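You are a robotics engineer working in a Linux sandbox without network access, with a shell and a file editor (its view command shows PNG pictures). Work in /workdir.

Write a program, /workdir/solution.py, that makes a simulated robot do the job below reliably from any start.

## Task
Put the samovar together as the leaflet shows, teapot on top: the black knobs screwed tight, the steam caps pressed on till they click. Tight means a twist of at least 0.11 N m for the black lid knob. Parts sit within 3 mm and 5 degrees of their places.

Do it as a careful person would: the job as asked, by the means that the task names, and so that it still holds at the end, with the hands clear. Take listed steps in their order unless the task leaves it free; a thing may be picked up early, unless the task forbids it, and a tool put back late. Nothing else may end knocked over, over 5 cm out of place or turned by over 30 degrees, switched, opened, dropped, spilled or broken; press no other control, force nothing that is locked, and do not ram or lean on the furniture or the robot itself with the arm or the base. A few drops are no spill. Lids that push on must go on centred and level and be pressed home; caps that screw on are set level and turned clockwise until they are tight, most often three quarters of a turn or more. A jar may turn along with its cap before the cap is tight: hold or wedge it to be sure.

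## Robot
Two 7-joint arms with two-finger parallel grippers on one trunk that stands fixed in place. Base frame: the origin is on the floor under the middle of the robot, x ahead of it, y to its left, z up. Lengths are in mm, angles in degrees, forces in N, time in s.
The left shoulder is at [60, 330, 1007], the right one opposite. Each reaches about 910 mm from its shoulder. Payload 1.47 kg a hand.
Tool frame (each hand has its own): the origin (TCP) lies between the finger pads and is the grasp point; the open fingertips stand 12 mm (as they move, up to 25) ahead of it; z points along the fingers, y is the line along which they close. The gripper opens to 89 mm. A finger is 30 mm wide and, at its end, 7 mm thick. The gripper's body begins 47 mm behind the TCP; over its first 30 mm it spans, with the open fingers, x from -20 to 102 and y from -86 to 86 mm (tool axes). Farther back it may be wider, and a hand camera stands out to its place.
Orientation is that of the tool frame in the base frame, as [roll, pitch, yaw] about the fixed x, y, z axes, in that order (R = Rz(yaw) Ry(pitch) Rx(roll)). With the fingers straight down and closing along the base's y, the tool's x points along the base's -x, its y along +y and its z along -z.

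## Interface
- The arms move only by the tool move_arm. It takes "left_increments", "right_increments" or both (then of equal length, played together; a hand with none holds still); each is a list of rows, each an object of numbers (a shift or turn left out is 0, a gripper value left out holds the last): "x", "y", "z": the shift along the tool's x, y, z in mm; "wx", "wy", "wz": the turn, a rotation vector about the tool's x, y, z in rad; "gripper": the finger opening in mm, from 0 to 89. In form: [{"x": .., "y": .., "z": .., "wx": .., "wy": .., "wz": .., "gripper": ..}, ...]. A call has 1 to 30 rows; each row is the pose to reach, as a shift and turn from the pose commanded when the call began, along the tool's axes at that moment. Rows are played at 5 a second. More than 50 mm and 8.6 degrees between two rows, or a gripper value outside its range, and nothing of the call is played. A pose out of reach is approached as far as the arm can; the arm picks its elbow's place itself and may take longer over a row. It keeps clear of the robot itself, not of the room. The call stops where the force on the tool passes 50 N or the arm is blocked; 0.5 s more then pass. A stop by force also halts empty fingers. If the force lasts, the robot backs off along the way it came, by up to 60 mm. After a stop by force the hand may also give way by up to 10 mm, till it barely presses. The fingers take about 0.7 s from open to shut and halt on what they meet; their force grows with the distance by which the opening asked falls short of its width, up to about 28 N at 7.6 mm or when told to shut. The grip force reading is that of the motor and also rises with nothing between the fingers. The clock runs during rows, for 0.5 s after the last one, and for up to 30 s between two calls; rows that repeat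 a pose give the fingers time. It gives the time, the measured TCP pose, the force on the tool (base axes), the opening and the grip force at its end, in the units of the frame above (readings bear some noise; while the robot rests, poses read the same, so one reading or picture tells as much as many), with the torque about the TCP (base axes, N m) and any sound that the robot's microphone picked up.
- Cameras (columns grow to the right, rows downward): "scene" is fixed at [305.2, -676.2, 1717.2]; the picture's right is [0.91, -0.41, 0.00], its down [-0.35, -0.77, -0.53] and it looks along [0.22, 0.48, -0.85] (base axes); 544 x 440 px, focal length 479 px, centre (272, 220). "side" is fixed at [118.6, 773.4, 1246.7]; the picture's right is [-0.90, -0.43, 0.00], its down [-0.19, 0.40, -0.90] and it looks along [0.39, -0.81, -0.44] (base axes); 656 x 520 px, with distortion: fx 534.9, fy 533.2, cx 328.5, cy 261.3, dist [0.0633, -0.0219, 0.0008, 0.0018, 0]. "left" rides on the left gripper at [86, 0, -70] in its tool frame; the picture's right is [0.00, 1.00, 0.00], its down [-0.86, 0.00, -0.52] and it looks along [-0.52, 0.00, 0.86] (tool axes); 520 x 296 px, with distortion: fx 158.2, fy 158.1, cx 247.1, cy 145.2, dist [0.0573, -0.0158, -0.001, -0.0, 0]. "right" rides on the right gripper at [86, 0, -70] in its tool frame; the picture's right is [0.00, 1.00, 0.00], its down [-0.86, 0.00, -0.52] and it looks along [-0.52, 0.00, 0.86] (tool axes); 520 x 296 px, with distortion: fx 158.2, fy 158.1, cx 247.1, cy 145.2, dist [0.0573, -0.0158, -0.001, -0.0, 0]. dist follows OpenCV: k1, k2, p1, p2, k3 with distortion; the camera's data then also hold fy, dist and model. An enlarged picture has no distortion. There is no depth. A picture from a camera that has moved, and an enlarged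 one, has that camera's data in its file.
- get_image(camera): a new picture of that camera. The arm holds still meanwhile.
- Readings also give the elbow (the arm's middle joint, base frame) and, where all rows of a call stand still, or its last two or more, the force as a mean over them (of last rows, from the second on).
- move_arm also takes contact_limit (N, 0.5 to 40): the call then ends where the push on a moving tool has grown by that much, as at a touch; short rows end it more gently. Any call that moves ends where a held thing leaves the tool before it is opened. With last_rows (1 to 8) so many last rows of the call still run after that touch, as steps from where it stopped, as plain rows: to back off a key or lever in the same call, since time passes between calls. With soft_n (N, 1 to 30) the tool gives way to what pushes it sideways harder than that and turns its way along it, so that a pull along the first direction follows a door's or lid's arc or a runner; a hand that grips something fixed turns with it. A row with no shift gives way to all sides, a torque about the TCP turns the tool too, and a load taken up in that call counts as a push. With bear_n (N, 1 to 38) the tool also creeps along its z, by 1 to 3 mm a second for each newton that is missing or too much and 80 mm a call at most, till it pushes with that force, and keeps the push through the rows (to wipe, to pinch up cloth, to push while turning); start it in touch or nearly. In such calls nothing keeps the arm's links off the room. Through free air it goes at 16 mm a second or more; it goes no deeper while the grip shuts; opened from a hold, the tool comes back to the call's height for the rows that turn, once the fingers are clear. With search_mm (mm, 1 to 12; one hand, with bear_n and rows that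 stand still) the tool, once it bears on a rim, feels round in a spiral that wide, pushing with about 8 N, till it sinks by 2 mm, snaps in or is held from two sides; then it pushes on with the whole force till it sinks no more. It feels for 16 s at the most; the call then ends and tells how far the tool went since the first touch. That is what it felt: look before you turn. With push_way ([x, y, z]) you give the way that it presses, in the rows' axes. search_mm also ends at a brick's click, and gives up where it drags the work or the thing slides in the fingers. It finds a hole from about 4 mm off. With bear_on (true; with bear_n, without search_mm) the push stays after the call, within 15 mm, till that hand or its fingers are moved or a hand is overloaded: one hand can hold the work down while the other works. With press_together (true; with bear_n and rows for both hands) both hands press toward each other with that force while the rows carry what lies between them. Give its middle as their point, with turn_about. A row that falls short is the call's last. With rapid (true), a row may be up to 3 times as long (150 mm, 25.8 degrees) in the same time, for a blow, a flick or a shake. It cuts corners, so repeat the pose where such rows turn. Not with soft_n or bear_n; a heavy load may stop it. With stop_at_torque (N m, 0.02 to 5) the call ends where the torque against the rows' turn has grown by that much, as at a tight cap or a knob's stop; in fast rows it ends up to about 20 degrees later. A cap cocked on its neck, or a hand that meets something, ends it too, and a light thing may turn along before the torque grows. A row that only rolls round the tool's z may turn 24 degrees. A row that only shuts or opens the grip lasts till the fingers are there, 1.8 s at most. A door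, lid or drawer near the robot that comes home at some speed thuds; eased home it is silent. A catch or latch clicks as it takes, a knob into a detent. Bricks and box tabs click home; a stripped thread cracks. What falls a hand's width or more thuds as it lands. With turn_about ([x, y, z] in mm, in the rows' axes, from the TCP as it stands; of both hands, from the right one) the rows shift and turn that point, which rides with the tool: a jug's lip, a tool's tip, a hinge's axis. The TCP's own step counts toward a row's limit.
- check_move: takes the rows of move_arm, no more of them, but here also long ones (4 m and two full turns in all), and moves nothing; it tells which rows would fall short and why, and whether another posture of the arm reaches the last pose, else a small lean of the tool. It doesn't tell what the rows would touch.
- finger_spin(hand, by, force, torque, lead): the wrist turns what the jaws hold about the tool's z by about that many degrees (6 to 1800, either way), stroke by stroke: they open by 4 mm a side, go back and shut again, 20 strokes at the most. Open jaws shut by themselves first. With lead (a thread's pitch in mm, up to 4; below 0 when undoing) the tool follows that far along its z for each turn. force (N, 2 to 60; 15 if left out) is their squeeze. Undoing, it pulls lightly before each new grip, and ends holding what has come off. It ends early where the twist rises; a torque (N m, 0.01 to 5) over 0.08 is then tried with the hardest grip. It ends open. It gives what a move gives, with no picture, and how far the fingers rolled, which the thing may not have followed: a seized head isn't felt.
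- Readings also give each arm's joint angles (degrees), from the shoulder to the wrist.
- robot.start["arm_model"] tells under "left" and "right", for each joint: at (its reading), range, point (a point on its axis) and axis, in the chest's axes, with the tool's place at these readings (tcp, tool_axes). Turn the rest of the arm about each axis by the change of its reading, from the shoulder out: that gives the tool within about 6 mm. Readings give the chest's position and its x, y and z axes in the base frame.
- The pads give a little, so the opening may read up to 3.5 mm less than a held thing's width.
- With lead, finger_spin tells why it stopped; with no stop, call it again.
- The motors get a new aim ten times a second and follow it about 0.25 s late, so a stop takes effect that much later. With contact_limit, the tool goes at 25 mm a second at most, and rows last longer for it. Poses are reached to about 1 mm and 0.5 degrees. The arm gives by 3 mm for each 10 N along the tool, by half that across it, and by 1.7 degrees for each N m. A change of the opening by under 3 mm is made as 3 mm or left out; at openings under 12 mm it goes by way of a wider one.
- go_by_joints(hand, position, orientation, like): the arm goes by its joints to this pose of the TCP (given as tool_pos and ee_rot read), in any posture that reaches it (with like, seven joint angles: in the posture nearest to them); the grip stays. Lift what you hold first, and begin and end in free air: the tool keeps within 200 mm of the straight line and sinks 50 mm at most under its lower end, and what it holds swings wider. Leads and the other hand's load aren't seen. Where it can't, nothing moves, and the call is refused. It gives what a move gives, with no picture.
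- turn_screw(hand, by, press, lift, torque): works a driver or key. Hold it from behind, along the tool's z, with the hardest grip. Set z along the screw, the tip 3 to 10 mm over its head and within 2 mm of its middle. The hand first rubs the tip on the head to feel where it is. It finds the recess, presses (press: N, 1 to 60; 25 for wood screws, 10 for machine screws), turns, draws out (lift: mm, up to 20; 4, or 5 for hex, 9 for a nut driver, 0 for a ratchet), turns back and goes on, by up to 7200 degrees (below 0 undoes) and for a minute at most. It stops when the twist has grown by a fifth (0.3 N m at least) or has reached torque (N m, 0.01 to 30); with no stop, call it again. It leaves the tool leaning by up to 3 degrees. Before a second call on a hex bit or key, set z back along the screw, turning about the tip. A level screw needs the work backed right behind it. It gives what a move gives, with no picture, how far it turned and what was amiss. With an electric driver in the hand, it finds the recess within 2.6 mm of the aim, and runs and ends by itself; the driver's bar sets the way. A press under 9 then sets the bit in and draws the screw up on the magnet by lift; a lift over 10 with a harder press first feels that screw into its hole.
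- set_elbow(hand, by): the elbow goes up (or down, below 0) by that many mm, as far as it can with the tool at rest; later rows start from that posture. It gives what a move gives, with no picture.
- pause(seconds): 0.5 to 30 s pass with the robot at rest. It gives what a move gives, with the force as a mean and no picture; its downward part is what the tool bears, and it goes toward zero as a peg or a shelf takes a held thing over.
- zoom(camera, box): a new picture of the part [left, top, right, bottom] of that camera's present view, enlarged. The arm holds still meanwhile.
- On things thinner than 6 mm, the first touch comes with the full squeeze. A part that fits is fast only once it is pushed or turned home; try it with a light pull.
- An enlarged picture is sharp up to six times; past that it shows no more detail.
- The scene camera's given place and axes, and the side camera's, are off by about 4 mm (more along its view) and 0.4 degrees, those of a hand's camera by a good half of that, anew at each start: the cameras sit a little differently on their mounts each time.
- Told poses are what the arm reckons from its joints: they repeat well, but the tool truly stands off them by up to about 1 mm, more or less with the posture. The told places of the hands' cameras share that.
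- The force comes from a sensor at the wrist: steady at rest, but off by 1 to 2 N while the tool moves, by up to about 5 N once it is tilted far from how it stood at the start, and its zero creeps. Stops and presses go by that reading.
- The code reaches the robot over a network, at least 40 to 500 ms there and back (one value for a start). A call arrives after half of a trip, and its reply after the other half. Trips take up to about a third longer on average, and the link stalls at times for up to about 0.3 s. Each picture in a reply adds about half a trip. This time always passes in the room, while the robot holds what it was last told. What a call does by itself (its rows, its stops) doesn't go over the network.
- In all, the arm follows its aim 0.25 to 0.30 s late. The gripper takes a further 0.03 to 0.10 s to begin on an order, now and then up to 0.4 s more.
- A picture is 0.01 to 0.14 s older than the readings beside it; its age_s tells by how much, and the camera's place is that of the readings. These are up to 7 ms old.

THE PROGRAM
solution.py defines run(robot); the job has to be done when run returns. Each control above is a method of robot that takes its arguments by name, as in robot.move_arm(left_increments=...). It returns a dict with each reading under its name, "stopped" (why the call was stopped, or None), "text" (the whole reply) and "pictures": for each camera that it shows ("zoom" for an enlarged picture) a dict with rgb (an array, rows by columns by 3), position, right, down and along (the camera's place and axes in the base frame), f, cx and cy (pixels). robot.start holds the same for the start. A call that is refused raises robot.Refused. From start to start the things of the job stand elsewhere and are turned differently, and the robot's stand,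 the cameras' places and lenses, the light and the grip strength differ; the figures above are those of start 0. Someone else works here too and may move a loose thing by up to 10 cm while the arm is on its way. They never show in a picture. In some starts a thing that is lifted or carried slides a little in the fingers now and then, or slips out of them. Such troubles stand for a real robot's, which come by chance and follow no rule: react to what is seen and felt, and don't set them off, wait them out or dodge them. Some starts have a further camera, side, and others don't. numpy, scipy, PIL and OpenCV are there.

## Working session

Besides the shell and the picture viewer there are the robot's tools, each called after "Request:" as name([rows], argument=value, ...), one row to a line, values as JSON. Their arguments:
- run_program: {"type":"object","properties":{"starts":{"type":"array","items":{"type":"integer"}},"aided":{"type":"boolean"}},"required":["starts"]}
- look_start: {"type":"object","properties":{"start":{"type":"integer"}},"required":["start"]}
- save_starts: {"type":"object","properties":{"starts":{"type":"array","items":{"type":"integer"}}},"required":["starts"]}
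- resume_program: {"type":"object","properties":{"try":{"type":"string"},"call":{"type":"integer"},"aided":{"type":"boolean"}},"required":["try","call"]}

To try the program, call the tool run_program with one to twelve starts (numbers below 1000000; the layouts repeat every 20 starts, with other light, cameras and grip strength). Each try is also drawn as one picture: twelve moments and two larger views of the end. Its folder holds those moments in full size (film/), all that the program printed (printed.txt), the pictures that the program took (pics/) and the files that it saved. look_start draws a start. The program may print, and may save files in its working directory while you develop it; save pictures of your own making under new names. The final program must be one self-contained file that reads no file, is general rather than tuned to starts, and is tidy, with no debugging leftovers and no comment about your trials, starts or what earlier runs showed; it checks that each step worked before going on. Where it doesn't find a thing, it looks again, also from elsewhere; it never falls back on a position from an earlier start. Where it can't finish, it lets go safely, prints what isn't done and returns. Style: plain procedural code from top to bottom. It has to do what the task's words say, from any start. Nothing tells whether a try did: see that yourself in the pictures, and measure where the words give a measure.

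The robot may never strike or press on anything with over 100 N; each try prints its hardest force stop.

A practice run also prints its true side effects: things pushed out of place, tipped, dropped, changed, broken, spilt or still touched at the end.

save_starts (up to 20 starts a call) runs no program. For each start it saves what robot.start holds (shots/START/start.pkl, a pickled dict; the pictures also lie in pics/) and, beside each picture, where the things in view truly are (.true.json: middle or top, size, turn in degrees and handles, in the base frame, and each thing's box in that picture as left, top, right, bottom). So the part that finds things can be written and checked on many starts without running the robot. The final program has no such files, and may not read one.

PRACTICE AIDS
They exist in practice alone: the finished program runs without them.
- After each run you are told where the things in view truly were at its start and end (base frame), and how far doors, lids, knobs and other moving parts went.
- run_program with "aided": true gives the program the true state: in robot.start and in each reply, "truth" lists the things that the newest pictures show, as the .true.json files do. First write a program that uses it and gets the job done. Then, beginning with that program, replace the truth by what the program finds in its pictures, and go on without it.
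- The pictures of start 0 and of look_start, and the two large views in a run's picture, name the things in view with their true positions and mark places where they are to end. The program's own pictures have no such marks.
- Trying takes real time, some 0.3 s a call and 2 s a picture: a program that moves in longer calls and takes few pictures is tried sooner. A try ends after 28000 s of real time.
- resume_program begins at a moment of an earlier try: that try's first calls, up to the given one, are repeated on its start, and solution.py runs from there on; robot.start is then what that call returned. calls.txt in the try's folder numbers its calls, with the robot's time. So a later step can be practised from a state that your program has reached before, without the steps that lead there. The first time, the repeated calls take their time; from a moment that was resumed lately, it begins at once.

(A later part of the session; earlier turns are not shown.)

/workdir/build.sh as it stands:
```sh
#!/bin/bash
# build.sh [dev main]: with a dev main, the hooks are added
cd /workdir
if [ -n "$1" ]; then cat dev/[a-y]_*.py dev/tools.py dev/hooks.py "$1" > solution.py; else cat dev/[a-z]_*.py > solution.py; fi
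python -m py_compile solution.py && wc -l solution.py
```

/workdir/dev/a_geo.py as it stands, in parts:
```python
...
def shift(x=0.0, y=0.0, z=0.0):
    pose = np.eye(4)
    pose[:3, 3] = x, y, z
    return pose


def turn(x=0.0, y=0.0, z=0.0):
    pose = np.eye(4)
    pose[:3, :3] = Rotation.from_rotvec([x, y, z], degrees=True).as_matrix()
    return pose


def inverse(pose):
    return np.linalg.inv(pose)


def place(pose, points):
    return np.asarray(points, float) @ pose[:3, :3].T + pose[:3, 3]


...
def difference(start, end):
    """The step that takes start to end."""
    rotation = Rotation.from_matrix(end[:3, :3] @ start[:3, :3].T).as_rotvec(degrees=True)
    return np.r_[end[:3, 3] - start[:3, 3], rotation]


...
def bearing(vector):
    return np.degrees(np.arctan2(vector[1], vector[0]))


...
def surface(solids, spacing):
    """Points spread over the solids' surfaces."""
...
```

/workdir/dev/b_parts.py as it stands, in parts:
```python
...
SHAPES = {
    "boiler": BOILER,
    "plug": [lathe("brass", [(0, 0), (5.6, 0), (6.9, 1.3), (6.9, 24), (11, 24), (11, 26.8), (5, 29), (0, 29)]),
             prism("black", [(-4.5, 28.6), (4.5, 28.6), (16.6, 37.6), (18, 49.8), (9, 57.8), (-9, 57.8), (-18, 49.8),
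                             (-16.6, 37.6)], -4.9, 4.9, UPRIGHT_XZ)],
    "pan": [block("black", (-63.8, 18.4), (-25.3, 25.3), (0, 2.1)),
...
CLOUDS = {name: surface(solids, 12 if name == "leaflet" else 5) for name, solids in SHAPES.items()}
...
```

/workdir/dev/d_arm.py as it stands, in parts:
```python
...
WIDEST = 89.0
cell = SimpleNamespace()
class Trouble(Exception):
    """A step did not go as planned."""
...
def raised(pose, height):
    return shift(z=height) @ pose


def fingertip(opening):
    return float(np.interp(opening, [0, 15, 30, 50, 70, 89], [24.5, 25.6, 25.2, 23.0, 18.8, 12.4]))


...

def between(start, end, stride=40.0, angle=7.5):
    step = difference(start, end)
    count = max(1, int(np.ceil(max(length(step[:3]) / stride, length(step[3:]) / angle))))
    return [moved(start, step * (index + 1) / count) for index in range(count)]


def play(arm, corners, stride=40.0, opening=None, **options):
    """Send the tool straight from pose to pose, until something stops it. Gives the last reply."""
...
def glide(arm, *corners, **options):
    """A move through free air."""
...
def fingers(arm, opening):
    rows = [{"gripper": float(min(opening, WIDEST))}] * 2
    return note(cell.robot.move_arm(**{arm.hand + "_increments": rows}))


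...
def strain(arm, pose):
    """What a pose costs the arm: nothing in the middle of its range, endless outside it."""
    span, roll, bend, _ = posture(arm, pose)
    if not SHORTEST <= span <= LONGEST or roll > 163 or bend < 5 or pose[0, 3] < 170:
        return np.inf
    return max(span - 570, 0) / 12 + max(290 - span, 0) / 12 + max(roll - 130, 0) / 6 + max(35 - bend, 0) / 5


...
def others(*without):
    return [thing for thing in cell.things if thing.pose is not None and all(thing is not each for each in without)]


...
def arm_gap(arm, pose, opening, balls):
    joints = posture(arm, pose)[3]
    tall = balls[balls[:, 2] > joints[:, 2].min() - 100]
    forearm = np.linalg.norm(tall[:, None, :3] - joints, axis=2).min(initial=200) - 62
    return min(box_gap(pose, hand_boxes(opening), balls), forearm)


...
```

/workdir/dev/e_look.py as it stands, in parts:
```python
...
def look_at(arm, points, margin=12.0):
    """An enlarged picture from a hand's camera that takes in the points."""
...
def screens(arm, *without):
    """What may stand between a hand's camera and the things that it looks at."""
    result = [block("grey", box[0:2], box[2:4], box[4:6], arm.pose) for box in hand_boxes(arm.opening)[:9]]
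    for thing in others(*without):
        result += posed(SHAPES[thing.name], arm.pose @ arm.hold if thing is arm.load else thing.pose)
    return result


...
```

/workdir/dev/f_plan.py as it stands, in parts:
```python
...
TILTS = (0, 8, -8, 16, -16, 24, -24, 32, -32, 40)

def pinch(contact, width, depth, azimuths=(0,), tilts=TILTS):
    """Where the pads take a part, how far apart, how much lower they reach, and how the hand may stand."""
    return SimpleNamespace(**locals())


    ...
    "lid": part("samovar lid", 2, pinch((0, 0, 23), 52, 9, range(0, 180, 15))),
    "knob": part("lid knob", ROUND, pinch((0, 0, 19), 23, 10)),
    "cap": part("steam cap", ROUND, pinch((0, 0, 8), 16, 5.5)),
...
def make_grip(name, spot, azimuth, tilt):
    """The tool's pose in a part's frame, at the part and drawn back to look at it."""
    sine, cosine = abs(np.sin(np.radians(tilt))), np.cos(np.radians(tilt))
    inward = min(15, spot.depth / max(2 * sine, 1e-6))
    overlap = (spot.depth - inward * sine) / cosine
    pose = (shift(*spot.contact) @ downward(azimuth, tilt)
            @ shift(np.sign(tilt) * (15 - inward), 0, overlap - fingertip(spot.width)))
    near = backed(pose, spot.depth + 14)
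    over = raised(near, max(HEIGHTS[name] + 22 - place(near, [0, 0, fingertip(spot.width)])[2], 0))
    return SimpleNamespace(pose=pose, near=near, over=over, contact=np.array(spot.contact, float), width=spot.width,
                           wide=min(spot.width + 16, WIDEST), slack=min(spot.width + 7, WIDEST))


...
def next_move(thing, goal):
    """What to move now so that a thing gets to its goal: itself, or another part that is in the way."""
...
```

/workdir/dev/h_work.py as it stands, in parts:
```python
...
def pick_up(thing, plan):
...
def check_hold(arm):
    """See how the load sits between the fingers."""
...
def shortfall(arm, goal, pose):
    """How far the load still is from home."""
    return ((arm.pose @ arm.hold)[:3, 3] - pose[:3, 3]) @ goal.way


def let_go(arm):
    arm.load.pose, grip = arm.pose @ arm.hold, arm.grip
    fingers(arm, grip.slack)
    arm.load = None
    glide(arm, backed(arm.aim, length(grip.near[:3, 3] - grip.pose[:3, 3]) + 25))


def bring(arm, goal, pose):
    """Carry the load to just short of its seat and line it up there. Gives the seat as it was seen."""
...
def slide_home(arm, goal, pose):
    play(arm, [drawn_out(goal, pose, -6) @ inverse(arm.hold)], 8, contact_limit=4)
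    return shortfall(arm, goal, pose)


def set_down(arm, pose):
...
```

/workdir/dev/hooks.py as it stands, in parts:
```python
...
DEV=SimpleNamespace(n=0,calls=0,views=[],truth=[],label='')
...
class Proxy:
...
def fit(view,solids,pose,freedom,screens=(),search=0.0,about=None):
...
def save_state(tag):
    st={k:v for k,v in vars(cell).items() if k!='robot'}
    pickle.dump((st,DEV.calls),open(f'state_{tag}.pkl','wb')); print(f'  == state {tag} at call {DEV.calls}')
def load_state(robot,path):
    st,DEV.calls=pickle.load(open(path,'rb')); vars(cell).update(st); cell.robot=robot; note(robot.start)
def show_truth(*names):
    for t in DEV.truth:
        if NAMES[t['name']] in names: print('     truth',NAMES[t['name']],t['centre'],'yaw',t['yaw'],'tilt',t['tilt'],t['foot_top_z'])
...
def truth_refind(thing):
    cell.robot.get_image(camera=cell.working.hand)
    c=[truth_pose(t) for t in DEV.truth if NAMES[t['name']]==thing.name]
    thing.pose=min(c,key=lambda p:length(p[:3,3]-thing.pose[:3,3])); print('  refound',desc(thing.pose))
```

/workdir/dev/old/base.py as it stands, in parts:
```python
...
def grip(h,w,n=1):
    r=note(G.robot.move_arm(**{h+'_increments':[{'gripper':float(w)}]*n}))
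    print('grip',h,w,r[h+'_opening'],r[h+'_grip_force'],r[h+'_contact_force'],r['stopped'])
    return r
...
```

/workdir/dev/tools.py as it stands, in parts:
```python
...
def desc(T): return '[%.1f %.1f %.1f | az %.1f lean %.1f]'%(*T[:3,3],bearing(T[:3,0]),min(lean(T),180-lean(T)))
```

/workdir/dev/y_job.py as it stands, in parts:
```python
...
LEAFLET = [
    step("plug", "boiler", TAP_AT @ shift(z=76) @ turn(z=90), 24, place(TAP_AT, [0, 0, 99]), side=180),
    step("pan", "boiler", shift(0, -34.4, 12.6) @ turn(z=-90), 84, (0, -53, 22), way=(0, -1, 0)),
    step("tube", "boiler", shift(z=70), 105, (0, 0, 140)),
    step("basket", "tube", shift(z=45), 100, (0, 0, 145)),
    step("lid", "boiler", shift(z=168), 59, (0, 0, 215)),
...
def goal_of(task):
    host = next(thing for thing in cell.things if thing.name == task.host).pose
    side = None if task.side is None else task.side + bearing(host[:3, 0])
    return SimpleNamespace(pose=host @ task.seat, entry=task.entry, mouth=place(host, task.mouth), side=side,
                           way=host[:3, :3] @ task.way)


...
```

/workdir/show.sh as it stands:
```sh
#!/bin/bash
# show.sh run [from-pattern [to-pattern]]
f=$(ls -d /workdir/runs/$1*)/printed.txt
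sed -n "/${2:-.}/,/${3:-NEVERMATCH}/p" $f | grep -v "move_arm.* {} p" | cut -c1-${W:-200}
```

```bash
cd /workdir && ls -l --time-style=full-iso runs/012_start4 | awk '{print $7,$9}' | sort | awk 'NR%6==1' ; ls -l --time-style=full-iso runs/014_start4 runs/014_start4/pics runs/006_start1/film.png runs/006_start18/film.png | awk '{print $7,$9}' | head -40; stat -c '%y %n' runs/0*; nproc; ps aux --sort=-%cpu | head -5 | cut -c1-200
```

```text
 
14:40:34.810035130 fit002.jpg
14:40:45.452735206 fit006.jpg
14:41:06.869724219 fit011.jpg
14:41:24.552011255 fit014.jpg
14:41:44.173265326 state_2c.pkl
14:42:07.028370333 fit023.jpg
14:42:33.092148189 fit026.jpg
14:42:54.141362255 state_4c.pkl
14:43:16.908942208 fit035.jpg
14:43:22.148149982 views.pkl
00:00:00.000000000 runs/006_start1/film.png
00:00:00.000000000 runs/006_start18/film.png
 
 
 
00:00:00.000000000 calls.txt
14:57:28.060180899 film
00:00:00.000000000 film.png
14:57:01.837019028 pics
14:57:01.856179941 printed.txt
14:51:38.984197642 solution.py
14:56:10.175819048 state_k22.pkl
14:56:38.390252076 state_k23.pkl
 
 
 
00:00:00.000000000 174_zoom.json
00:00:00.000000000 174_zoom.png
00:00:00.000000000 176_left.json
00:00:00.000000000 176_left.png
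00:00:00.000000000 195_left.json
00:00:00.000000000 195_left.png
00:00:00.000000000 214_left.json
00:00:00.000000000 214_left.png
00:00:00.000000000 232_left.json
00:00:00.000000000 232_left.png
00:00:00.000000000 251_left.json
00:00:00.000000000 251_left.png
00:00:00.000000000 269_left.json
00:00:00.000000000 269_left.png
00:00:00.000000000 279_left.json
00:00:00.000000000 279_left.png
00:00:00.000000000 288_left.json
00:00:00.000000000 288_left.png
00:00:00.000000000 294_left.json
00:00:00.000000000 294_left.png
00:00:00.000000000 303_left.json
00:00:00.000000000 303_left.png
00:00:00.000000000 307_left.json
00:00:00.000000000 307_left.png
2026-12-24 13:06:13.991936967 +0000 runs/002_start0
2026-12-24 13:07:37.867940033 +0000 runs/003_start5
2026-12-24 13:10:05.395945425 +0000 runs/004_start3
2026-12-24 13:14:02.771954101 +0000 runs/005_start3
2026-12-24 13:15:53.991958166 +0000 runs/006_start1
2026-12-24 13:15:52.171958099 +0000 runs/006_start18
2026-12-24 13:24:51.267977803 +0000 runs/007_start2
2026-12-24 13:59:13.352053170 +0000 runs/008_start4
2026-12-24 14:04:00.132063652 +0000 runs/009_start4
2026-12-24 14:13:03.664083517 +0000 runs/010_start3
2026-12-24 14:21:52.712102854 +0000 runs/011_start12
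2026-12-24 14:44:12.532151823 +0000 runs/012_start4
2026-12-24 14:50:32.248165701 +0000 runs/013_start4
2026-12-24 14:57:28.176180903 +0000 runs/014_start4
2
USER       PID %CPU %MEM    VSZ   RSS TTY      STAT START   TIME COMMAND
root         1  0.3  0.3  65016 13048 ?        S<Ll 12:58   0:24 /process_api --firecracker-init --addr 0.0.0.0:2024 --max-ws-buffer-size 32768 --block-local-connections --log-vsock-port 5002 --contro
root      1777  0.2  0.0      0     0 ?        I    13:44   0:12 [kdamond.0]
root        15  0.0  0.0      0     0 ?        I    12:58   0:01 [rcu_preempt]
```

```bash
cd /workdir && python - <<'E'
s=open('dev/f_plan.py').read()
s=s.replace('''def pinch(contact, width, depth, azimuths=(0,), tilts=TILTS):
    """Where the pads take a part, how far apart, how much lower they reach, and how the hand may stand."""''','''def pinch(contact, width, depth, azimuths=(0,), tilts=TILTS, offset=0):
    """Where the pads take a part, how far apart, how much lower they reach, how the hand may stand, and how far
    from their middle they take it."""''')
s=s.replace('pinch((0, 0, 19), 23, 10))','pinch((0, 0, 19), 23, 8, offset=7))')
s=s.replace('''@ shift(np.sign(tilt) * (15 - inward), 0, overlap - fingertip(spot.width)))''','''@ shift(np.sign(tilt) * (15 - inward) or spot.offset, 0, overlap - fingertip(spot.width)))''')
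open('dev/f_plan.py','w').write(s)
s=open('dev/d_arm.py').read()
s=s.replace('''    rows = [{"gripper": float(min(opening, WIDEST))}] * 2
''','''    rows = [{"gripper": float(min(opening, WIDEST))}]
''')
s=s.replace('angle=7.5','angle=8.0')
open('dev/d_arm.py','w').write(s)
E
cat > dev/i_fasten.py <<'E'


# ---------------------------------------------------------------- screwing and pressing

TIGHT = 0.16


def swung(pose, point, angle):
    """The pose turned about the upright axis through a point."""
    return shift(*point) @ turn(z=angle) @ shift(*-point) @ pose


def swing_room(arm, point, sense):
    """How far the hand can swing round a knob one way before the fingers get near the chimney."""
    cloud = np.vstack([place(thing.pose, surface(SHAPES[thing.name], 2)) for thing in others(arm.load) if thing.fitted])
    near = cloud[np.linalg.norm(cloud - point, axis=1) < 110]
    balls = np.column_stack([near, np.zeros(len(near))])
    for angle in range(4, 68, 4):
        poses = [raised(swung(arm.aim, point, sense * angle), height) for height in (0, -4)]
        if any(strain(arm, pose) == np.inf or arm_gap(arm, pose, opening, balls) < 2
               for pose in poses for opening in (arm.grip.width, arm.grip.slack)):
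            break
    return sense * (angle - 4)


def screw_tight(arm):
    """Turn the knob in the fingers clockwise, stroke by stroke, until the wrist feels that it is tight."""
    middle, point = arm.pose, (arm.pose @ arm.hold)[:3, 3]
    first, last = swing_room(arm, point, 1), swing_room(arm, point, -1)
    angle, turned, snug, free = 0.0, 0.0, False, arm.torque[2]
    while turned < 2000:
        if angle - last < 2:
            fingers(arm, arm.grip.slack)
            angle = first / 2 if snug else first
            glide(arm, *[swung(raised(middle, -turned / 360), point, each)
                         for each in np.linspace(last, angle, int((angle - last) / 8) + 2)[1:]])
            free = arm.torque[2]
            fingers(arm, 0)
        angles = [angle - 3] * 2 if snug else np.linspace(angle, last, int((angle - last) / 8) + 2)[1:]
        poses = [swung(raised(middle, -0.4 - (turned + angle - each) / 360), point, each) for each in angles]
        reply = play(arm, poses, **({} if snug else {"stop_at_torque": 0.05}))
        now = difference(middle, arm.pose)[5]
        angle, turned, snug = now, turned + angle - now, snug or bool(reply["stopped"])
        print('   turned %.0f angle %.0f'%(turned,angle),first,last,arm.pose[:3,3],arm.force,arm.torque,snug)
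        if arm.torque[2] - free >= TIGHT:
            return
    raise Trouble("it does not get tight")
E
cat > test/m4.py <<'E'
import traceback
def run(robot):
    robot=Proxy(robot); load_state(robot,'/workdir/runs/012_start4/state_4.pkl')
    try:
        for i,task in list(enumerate(LEAFLET))[5:]:
            if i==6: continue
            thing=[t for t in cell.things if t.name==task.name and not t.fitted][0]; goal=goal_of(task)
            while 1:
                plan=next_move(thing,goal); DEV.label=plan.thing.name
                arm=plan.arm; print('STEP',plan.thing.name,arm.hand,desc(plan.start@plan.grip.pose),desc(plan.end@plan.grip.pose))
                try: pick_up(plan.thing,plan); show_truth(task.name)
                except Trouble as e:
                    if 'where it was' not in str(e): raise
                    truth_refind(plan.thing); continue
                check_hold(arm)
                if plan.goal is goal: break
                set_down(arm,plan.end)
            pose=bring(arm,goal,plan.end); show_truth(task.name); cell.dev=(goal,pose); save_state(f'{i}b')
            short=slide_home(arm,goal,pose); print('  short',short,desc(arm.pose@arm.hold),'goal',desc(pose))
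            check_hold(arm); show_truth(task.name); save_state(f'{i}c')
            if task.name=='knob': screw_tight(arm)
            if task.name=='cap':
                for lim in (8,14,22,30):
                    r=play(arm,[shift(z=-12)@arm.pose],3,contact_limit=lim); print('  press',lim,shortfall(arm,goal,pose),[l for l in r['text'].split('\n') if not l.startswith(('left','right','chest','time'))])
                    robot.get_image(camera=arm.hand); show_truth('cap')
                    if 'click' in r['text']: break
            let_go(arm); thing.fitted=True
            v=look_at(arm,place(thing.pose,CLOUDS[thing.name])); show_truth(task.name,'boiler','lid')
            p,s=fit(v,SHAPES[thing.name],thing.pose,(2,2,2,1,1,2),screens(arm,thing),5)
            print('  in boiler frame',desc(inverse(cell.boiler.pose)@p))
            thing.pose=shift(*p[:2,3],goal.pose[2,3])@turn(z=bearing(goal.pose[:3,0]))
            save_state(i)
    except Exception: traceback.print_exc(file=sys.stdout)
    pickle.dump(DEV.views,open('views.pkl','wb'))
E
./build.sh test/m4.py
```

```text
1295 solution.py
```

Request:
resume_program(try="012_start4", call=128, aided=true)

```text
start 4: the program ran to its end; ended at 478 s after 126 calls; force stops 0; side effects: none; picture: runs/015_start4/film.png
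truly, at the start (base frame, mm): ash pan middle [549.0, -111.0, 749.0], turned -62.0 degrees; samovar tap plug middle [317.0, 35.0, 769.0], turned 50.0 degrees; copper fire tube middle [604.0, 305.0, 812.0], turned -66.0 degrees; charcoal basket middle [604.0, 226.0, 796.0], turned 1.0 degrees; brass samovar lid middle [395.0, 288.0, 755.0], turned 93.0 degrees; brass teapot crown middle [486.0, 505.0, 765.0], turned -2.0 degrees; green teapot middle [502.0, -341.0, 771.0], turned -153.0 degrees; tea strainer middle [328.0, -179.0, 762.0], turned 160.0 degrees; green teapot lid middle [689.0, 116.0, 755.0], turned -114.0 degrees; black lid knob middle [573.0, 405.0, 753.0], turned 10.0 degrees; black lid knob middle [297.0, -82.0, 753.0], turned -18.0 degrees; copper steam cap middle [327.0, 434.0, 748.0], turned 135.0 degrees; copper steam cap middle [341.0, 145.0, 748.0], turned 19.0 degrees; brass samovar boiler middle [508.0, 90.0, 827.0], turned -90.0 degrees
truly, at the end (base frame, mm): ash pan middle [546.0, 55.0, 762.0], turned -90.0 degrees; samovar tap plug middle [437.0, 90.0, 845.0], turned 89.0 degrees; copper fire tube middle [546.0, 90.0, 883.0], turned 0.0 degrees; charcoal basket middle [546.0, 90.0, 911.0], turned -15.0 degrees; brass samovar lid middle [545.0, 90.0, 923.0], turned 88.0 degrees; brass teapot crown middle [486.0, 505.0, 765.0], turned -2.0 degrees; green teapot middle [502.0, -341.0, 771.0], turned -153.0 degrees; tea strainer middle [328.0, -179.0, 762.0], turned 160.0 degrees; green teapot lid middle [689.0, 116.0, 755.0], turned -114.0 degrees; black lid knob middle [546.0, 138.0, 933.0], turned 102.0 degrees; black lid knob middle [297.0, -82.0, 753.0], turned -18.0 degrees; copper steam cap middle [593.0, 89.0, 927.0], turned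 119.0 degrees; copper steam cap middle [497.0, 92.0, 927.0], turned -179.0 degrees; brass samovar boiler middle [508.0, 90.0, 827.0], turned -90.0 degrees
d in row 2 (right hand): touch 
  short 8.942100156023002 [498.1 90.2 927.5 | az -179.7 lean 0.3] goal [498.0 90.6 918.6 | az -179.9 lean 0.0]
  fit17 #244 check_hold cap share 0.67 d[-0.01  0.02 -0.09  0.03  0.94 -0.04] -> [498.1 90.2 927.4 | az -179.7 lean 0.9]
     truth cap [592.0, 89.0, 927.0] yaw 118.0 tilt 0 [919.0, 934.0]
     truth cap [498.0, 90.0, 934.0] yaw -179.0 tilt 1 [927.0, 942.0]
  == state 8c at call 244
    #245 t470 move_arm right n4 {'contact_limit': 8} p[495.3, 90.6, 956.6] F[-0.1, 0.0, 0.0] T[0.0, 0.0, 0.0] o15.9 g21.8 stopped in row 4 (right hand): touch 
  press 8 8.156927112761196 ["stopped in row 4 (right hand): the force on the tool changed by as much as was asked; the commanded pose now lies on the row's line, as far along as the tool got"]
     truth cap [592.0, 89.0, 927.0] yaw 119.0 tilt 0 [919.0, 934.0]
     truth cap [498.0, 90.0, 934.0] yaw -179.0 tilt 7 [926.0, 943.0]
    #247 t472 move_arm right n4 {'contact_limit': 14} p[494.1, 91.8, 949.7] F[-1.9, -1.7, 7.5] T[-0.05, 0.01, -0.01] o15.9 g22.1  
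  press 14 1.2623787455422644 []
     truth cap [593.0, 89.0, 927.0] yaw 119.0 tilt 0 [919.0, 934.0]
     truth cap [497.0, 91.0, 927.0] yaw -179.0 tilt 7 [919.0, 936.0]
    #249 t473 move_arm right n4 {'contact_limit': 22} p[494.0, 91.7, 946.1] F[-2.7, -4.7, 19.7] T[-0.19, 0.08, 0.02] o15.9 g22.3  {'heard': 'snap'}
  press 22 -2.32587433567835 ['heard: snap']
     truth cap [593.0, 89.0, 927.0] yaw 119.0 tilt 0 [919.0, 934.0]
     truth cap [497.0, 91.0, 926.0] yaw -179.0 tilt 0 [919.0, 934.0]
    #251 t474 move_arm right n4 {'contact_limit': 30} p[494.0, 91.6, 946.0] F[-5.0, -11.2, 38.1] T[-0.53, 0.27, 0.05] o15.9 g22.3  
  press 30 -2.419343785229671 []
     truth cap [593.0, 89.0, 927.0] yaw 119.0 tilt 0 [919.0, 934.0]
     truth cap [497.0, 91.0, 926.0] yaw -179.0 tilt 0 [919.0, 934.0]
    #253 t476 move_arm right n1 {} p[494.3, 91.9, 945.9] F[-0.02, 0.05, 0.24] T[-0.01, -0.02, -0.01] o23.2 g0.0  
Traceback (most recent call last):
  File "solution.py", line 1288, in run
    let_go(arm); thing.fitted=True
    ~~~~~~^^^^^
  File "solution.py", line 1033, in let_go
    glide(arm, backed(arm.aim, length(grip.near[:3, 3] - grip.pose[:3, 3]) + 25))
    ~~~~~^^^^^^^^^^^^^^^^^^^^^^^^^^^^^^^^^^^^^^^^^^^^^^^^^^^^^^^^^^^^^^^^^^^^^^^^
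  File "solution.py", line 534, in glide
    raise Trouble(f"the {arm.hand} hand did not arrive: {reply['stopped'] or 'it fell short'}")
<run_path>.Trouble: the right hand did not arrive: it fell short
```

```bash
cd /workdir; W=260 ./show.sh 015 | grep -v "297.0, -82\|== state\|truth boiler" | grep -v "stop_at_torque.*g2[0-9.]*  $" 
```

```text
STEP knob left [579.9 406.2 776.4 | az 10.0 lean 0.0] [545.4 145.3 954.7 | az 90.1 lean 0.0]
  fit1 #131 locate knob share 0.88 d[-0.02 -0.25 -0.24  0.    0.    0.  ] -> [573.0 404.7 739.8 | az 10.0 lean 0.0]
    #133 t258 move_arm left n2 {'contact_limit': 3} p[579.2, 406.3, 775.8] F[0.0, 0.2, -0.5] T[-0.02, 0.01, -0.01] o38.9 g0.0  
     truth knob [573.0, 405.0, 753.0] yaw 10.0 tilt 0 [740.0, 767.0]
  fit2 #136 check_hold knob share 0.84 d[-0.54 -0.24 -0.12 -0.1   0.2   0.  ] -> [573.5 404.8 769.9 | az 10.0 lean 0.2]
  fit3 #138 check_hold knob share 0.72 d[ 0.    0.31  0.5  -0.26 -0.14  0.01] -> [546.6 138.3 944.4 | az 90.2 lean 0.2]
  fit4 #139 sight knob share 0.71 d[ 0.14 -0.13  0.01  0.    0.    0.  ] -> [545.5 138.1 925.8 | az 0.0 lean 0.0]
     truth knob [546.0, 139.0, 958.0] yaw 90.0 tilt 0 [944.0, 972.0]
    #141 t270 move_arm left n3 {'contact_limit': 4} p[545.8, 144.2, 957.5] F[-0.2, -0.3, 0.2] T[-0.01, 0.0, 0.0] o22.9 g22.4 stopped in row 3 (left hand): touch 
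  short 3.5078310754274753 [545.9 137.8 921.8 | az 90.2 lean 0.2] goal [545.5 138.1 918.3 | az 90.1 lean 0.0]
  fit5 #142 check_hold knob share 0.69 d[-0.06 -0.23 -0.02 -0.49  0.1  -0.01] -> [545.9 137.5 921.8 | az 90.2 lean 0.7]
     truth knob [546.0, 138.0, 936.0] yaw 90.0 tilt 0 [922.0, 949.0]
   turned 40 angle -40 40 -40 [549.9 143.2 957.4] [ 0.2  0.2 -0.3] [-0.04  0.    0.01] False
   turned 120 angle -40 40 -40 [550.1 143.  957. ] [ 1.5 -0.4  1.1] [-0.08 -0.03 -0.01] False
   turned 200 angle -40 40 -40 [550.  142.9 957.3] [ 0.6 -0.1  3. ] [-0.01 -0.01  0.  ] False
   turned 280 angle -40 40 -40 [550.1 143.2 956. ] [0.3 0.3 0.2] [ 0.03  0.02 -0.02] False
   turned 360 angle -40 40 -40 [549.9 142.7 956.2] [1.  0.1 0.3] [-0.03  0.02 -0.01] False
   turned 440 angle -40 40 -40 [549.9 142.9 956.5] [0.4 0.2 3.3] [0.03 0.04 0.01] False
   turned 520 angle -40 40 -40 [549.8 142.5 955.9] [-1.2  0.6  3.1] [0. 0. 0.] False
   turned 600 angle -40 40 -40 [550.  142.9 955.8] [-1.  -0.2  3.1] [-0.01  0.02  0.01] False
   turned 680 angle -40 40 -40 [550.5 142.8 954.8] [ 0.6  0.7 -0.1] [-0.03  0.05 -0.02] False
   turned 760 angle -40 40 -40 [550.1 142.4 955.5] [ 1.8 -0.2  2.7] [-0.05  0.06  0.02] False
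   turned 840 angle -40 40 -40 [550.1 142.6 955. ] [0.7 0.1 2.9] [0.02 0.02 0.  ] False
   turned 920 angle -40 40 -40 [550.4 142.6 954.5] [ 1.3 -0.2  0. ] [0.05 0.06 0.01] False
   turned 1000 angle -40 40 -40 [550.1 143.3 954.8] [0.7 0.2 3.3] [-0.02  0.03  0.01] False
    #195 t390 move_arm left n11 {'stop_at_torque': 0.05} p[547.8, 143.4, 954.1] F[-1.4, -0.2, 1.9] T[0.0, 0.01, -0.11] o22.9 g21.9 stopped in row 11 (left hand): the torque grew by the amount asked 
   turned 1064 angle -24 40 -40 [547.8 143.4 954.1] [-1.4 -0.2  1.9] [ 0.    0.01 -0.11] True
   turned 1067 angle -26 40 -40 [549.6 143.4 954.2] [ 0.7 -0.5 -0.2] [0.   0.06 0.03] True
   turned 1069 angle -29 40 -40 [549.9 143.9 954.4] [ 3.3  0.3 -0.1] [-0.02 -0.06  0.12] True
   turned 1072 angle -32 40 -40 [550.  143.8 954.3] [ 3.9 -0.5 -0.1] [ 0.1  -0.14  0.15] True
     truth lid [544.0, 90.0, 923.0] yaw 87.0 tilt 0 [908.0, 938.0]
     truth knob [546.0, 138.0, 933.0] yaw 101.0 tilt 0 [919.0, 946.0]
  fit6 #201 run knob share 0.92 d[-0.11 -0.19  0.09  0.29 -0.27  0.01] -> [546.5 137.9 918.7 | az 58.7 lean 0.2]
  in boiler frame [1.5 47.9 178.4 | az 58.6 lean 0.2]
STEP cap left [330.0 434.8 769.9 | az 15.0 lean 8.0] [596.6 90.4 948.2 | az 0.1 lean 8.0]
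  fit7 #203 locate cap share 0.81 d[-0.34 -0.03 -0.15  0.    0.    0.  ] -> [326.7 434.0 739.8 | az 15.0 lean 0.0]
    #205 t407 move_arm left n2 {'contact_limit': 3} p[329.3, 434.9, 769.8] F[-0.2, -0.6, -0.5] T[0.09, -0.02, -0.02] o32.5 g0.0  
     truth cap [327.0, 434.0, 748.0] yaw 135.0 tilt 0 [740.0, 755.0]
     truth cap [341.0, 145.0, 748.0] yaw 19.0 tilt 0 [740.0, 755.0]
  fit8 #208 check_hold cap share 0.68 d[-0.66 -0.24 -0.4   0.14 -0.01  0.11] -> [325.9 433.9 769.5 | az 15.1 lean 0.1]
  fit9 #211 check_hold cap share 0.67 d[ 0.25 -0.01  0.27  0.02  0.21  0.02] -> [593.1 90.8 942.7 | az 0.3 lean 0.4]
  fit10 #212 sight cap share 0.41 d[-3.34  0.61  0.22  0.    0.    0.  ] -> [590.1 91.0 926.0 | az 0.0 lean 0.0]
     truth cap [594.0, 91.0, 950.0] yaw 121.0 tilt 0 [942.0, 957.0]
     truth cap [341.0, 145.0, 748.0] yaw 19.0 tilt 0 [740.0, 755.0]
    #214 t422 move_arm left n3 {'contact_limit': 4} p[593.4, 91.2, 956.6] F[0.3, -0.1, 0.1] T[0.02, 0.02, -0.01] o15.9 g21.5 stopped in row 2 (left hand): touch 
  short 8.103403210166562 [590.3 91.2 926.6 | az 0.3 lean 0.3] goal [590.1 91.0 918.5 | az 0.1 lean 0.0]
  fit11 #215 check_hold cap share 0.61 d[ 0.01  0.02  0.06 -0.15 -0.55 -0.14] -> [590.3 91.2 926.7 | az 0.2 lean 0.6]
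     truth cap [591.0, 91.0, 934.0] yaw 121.0 tilt 1 [927.0, 942.0]
     truth cap [341.0, 145.0, 748.0] yaw 19.0 tilt 0 [740.0, 755.0]
    #216 t424 move_arm left n4 {'contact_limit': 8} p[593.5, 91.2, 956.5] F[0.4, -0.5, 0.0] T[0.09, 0.08, -0.02] o15.9 g22.0 stopped in row 3 (left hand): touch 
  press 8 8.07018988281959 ["stopped in row 3 (left hand): the force on the tool changed by as much as was asked; the commanded pose now lies on the row's line, as far along as the tool got"]
     truth cap [591.0, 91.0, 934.0] yaw 121.0 tilt 1 [927.0, 942.0]
     truth cap [341.0, 145.0, 748.0] yaw 19.0 tilt 0 [740.0, 755.0]
    #218 t426 move_arm left n4 {'contact_limit': 14} p[593.9, 91.4, 955.5] F[0.0, -0.4, -0.3] T[0.07, 0.0, -0.02] o16.5 g22.1 stopped in row 4 (left hand): touch 
  press 14 7.049105582607808 ["stopped in row 4 (left hand): the force on the tool changed by as much as was asked; the commanded pose now lies on the row's line, as far along as the tool got"]
     truth cap [591.0, 91.0, 934.0] yaw 120.0 tilt 5 [926.0, 943.0]
     truth cap [341.0, 145.0, 748.0] yaw 19.0 tilt 0 [740.0, 755.0]
    #220 t427 move_arm left n4 {'contact_limit': 22} p[594.2, 91.0, 953.9] F[-2.7, 0.7, 14.1] T[0.01, 0.12, -0.04] o16.5 g21.8  
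  press 22 5.44981160912198 []
     truth cap [591.0, 91.0, 934.0] yaw 119.0 tilt 7 [925.0, 942.0]
     truth cap [341.0, 145.0, 748.0] yaw 19.0 tilt 0 [740.0, 755.0]
    #222 t429 move_arm left n4 {'contact_limit': 30} p[594.9, 89.5, 945.8] F[-1.3, -2.1, 20.0] T[0.11, 0.09, 0.04] o15.9 g22.3  {'heard': 'snap'}
  press 30 -2.665725158493842 ['heard: snap']
     truth cap [592.0, 89.0, 926.0] yaw 118.0 tilt 0 [919.0, 934.0]
     truth cap [341.0, 145.0, 748.0] yaw 19.0 tilt 0 [740.0, 755.0]
     truth lid [544.0, 91.0, 923.0] yaw 88.0 tilt 0 [908.0, 938.0]
     truth cap [592.0, 89.0, 927.0] yaw 118.0 tilt 0 [919.0, 934.0]
     truth cap [341.0, 145.0, 748.0] yaw 19.0 tilt 0 [740.0, 755.0]
  fit12 #227 run cap share 0.74 d[-0.17 -0.12  2.88  0.23  0.95 -0.  ] -> [591.9 89.2 918.7 | az 0.1 lean 0.3]
  in boiler frame [46.8 -1.0 178.5 | az 0.0 lean 0.3]
STEP cap right [343.9 146.0 769.9 | az 19.0 lean 8.0] [494.4 90.1 948.2 | az -179.9 lean 8.0]
  fit13 #232 locate cap share 0.84 d[-0.72  0.03  0.02  0.    0.    0.  ] -> [340.3 145.0 740.0 | az 19.0 lean 0.0]
    #234 t454 move_arm right n2 {'contact_limit': 3} p[343.4, 146.4, 769.8] F[0.4, 0.0, -0.2] T[0.0, 0.06, 0.0] o31.9 g0.0  
     truth cap [592.0, 89.0, 927.0] yaw 118.0 tilt 0 [919.0, 934.0]
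     truth cap [341.0, 145.0, 748.0] yaw 19.0 tilt 0 [740.0, 755.0]
  fit14 #237 check_hold cap share 0.73 d[-0.31 -0.09  0.31  0.15  0.06  0.14] -> [339.9 144.9 770.0 | az 19.0 lean 0.2]
  fit15 #240 check_hold cap share 0.69 d[-0.28 -0.05  0.28  0.   -0.01 -0.  ] -> [498.0 89.8 943.0 | az 179.8 lean 0.3]
  fit16 #241 sight cap share 0.46 d[0.5  0.42 0.29 0.   0.   0.  ] -> [498.0 90.6 926.1 | az 0.0 lean 0.0]
     truth cap [592.0, 89.0, 927.0] yaw 118.0 tilt 0 [919.0, 934.0]
     truth cap [497.0, 90.0, 950.0] yaw -180.0 tilt 0 [942.0, 957.0]
    #243 t468 move_arm right n3 {'contact_limit': 4} p[494.8, 90.3, 957.3] F[-0.1, 0.0, 0.7] T[0.0, 0.02, 0.0] o15.9 g22.1 stopped in row 2 (right hand): touch 
  short 8.942100156023002 [498.1 90.2 927.5 | az -179.7 lean 0.3] goal [498.0 90.6 918.6 | az -179.9 lean 0.0]
  fit17 #244 check_hold cap share 0.67 d[-0.01  0.02 -0.09  0.03  0.94 -0.04] -> [498.1 90.2 927.4 | az -179.7 lean 0.9]
     truth cap [592.0, 89.0, 927.0] yaw 118.0 tilt 0 [919.0, 934.0]
     truth cap [498.0, 90.0, 934.0] yaw -179.0 tilt 1 [927.0, 942.0]
    #245 t470 move_arm right n4 {'contact_limit': 8} p[495.3, 90.6, 956.6] F[-0.1, 0.0, 0.0] T[0.0, 0.0, 0.0] o15.9 g21.8 stopped in row 4 (right hand): touch 
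  press 8 8.156927112761196 ["stopped in row 4 (right hand): the force on the tool changed by as much as was asked; the commanded pose now lies on the row's line, as far along as the tool got"]
     truth cap [592.0, 89.0, 927.0] yaw 119.0 tilt 0 [919.0, 934.0]
     truth cap [498.0, 90.0, 934.0] yaw -179.0 tilt 7 [926.0, 943.0]
    #247 t472 move_arm right n4 {'contact_limit': 14} p[494.1, 91.8, 949.7] F[-1.9, -1.7, 7.5] T[-0.05, 0.01, -0.01] o15.9 g22.1  
  press 14 1.2623787455422644 []
     truth cap [593.0, 89.0, 927.0] yaw 119.0 tilt 0 [919.0, 934.0]
     truth cap [497.0, 91.0, 927.0] yaw -179.0 tilt 7 [919.0, 936.0]
    #249 t473 move_arm right n4 {'contact_limit': 22} p[494.0, 91.7, 946.1] F[-2.7, -4.7, 19.7] T[-0.19, 0.08, 0.02] o15.9 g22.3  {'heard': 'snap'}
  press 22 -2.32587433567835 ['heard: snap']
     truth cap [593.0, 89.0, 927.0] yaw 119.0 tilt 0 [919.0, 934.0]
     truth cap [497.0, 91.0, 926.0] yaw -179.0 tilt 0 [919.0, 934.0]
    #251 t474 move_arm right n4 {'contact_limit': 30} p[494.0, 91.6, 946.0] F[-5.0, -11.2, 38.1] T[-0.53, 0.27, 0.05] o15.9 g22.3  
  press 30 -2.419343785229671 []
     truth cap [593.0, 89.0, 927.0] yaw 119.0 tilt 0 [919.0, 934.0]
     truth cap [497.0, 91.0, 926.0] yaw -179.0 tilt 0 [919.0, 934.0]
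Traceback (most recent call last):
  File "solution.py", line 1288, in run
    let_go(arm); thing.fitted=True
    ~~~~~~^^^^^
  File "solution.py", line 1033, in let_go
    glide(arm, backed(arm.aim, length(grip.near[:3, 3] - grip.pose[:3, 3]) + 25))
    ~~~~~^^^^^^^^^^^^^^^^^^^^^^^^^^^^^^^^^^^^^^^^^^^^^^^^^^^^^^^^^^^^^^^^^^^^^^^^
  File "solution.py", line 534, in glide
    raise Trouble(f"the {arm.hand} hand did not arrive: {reply['stopped'] or 'it fell short'}")
<run_path>.Trouble: the right hand did not arrive: it fell short
```

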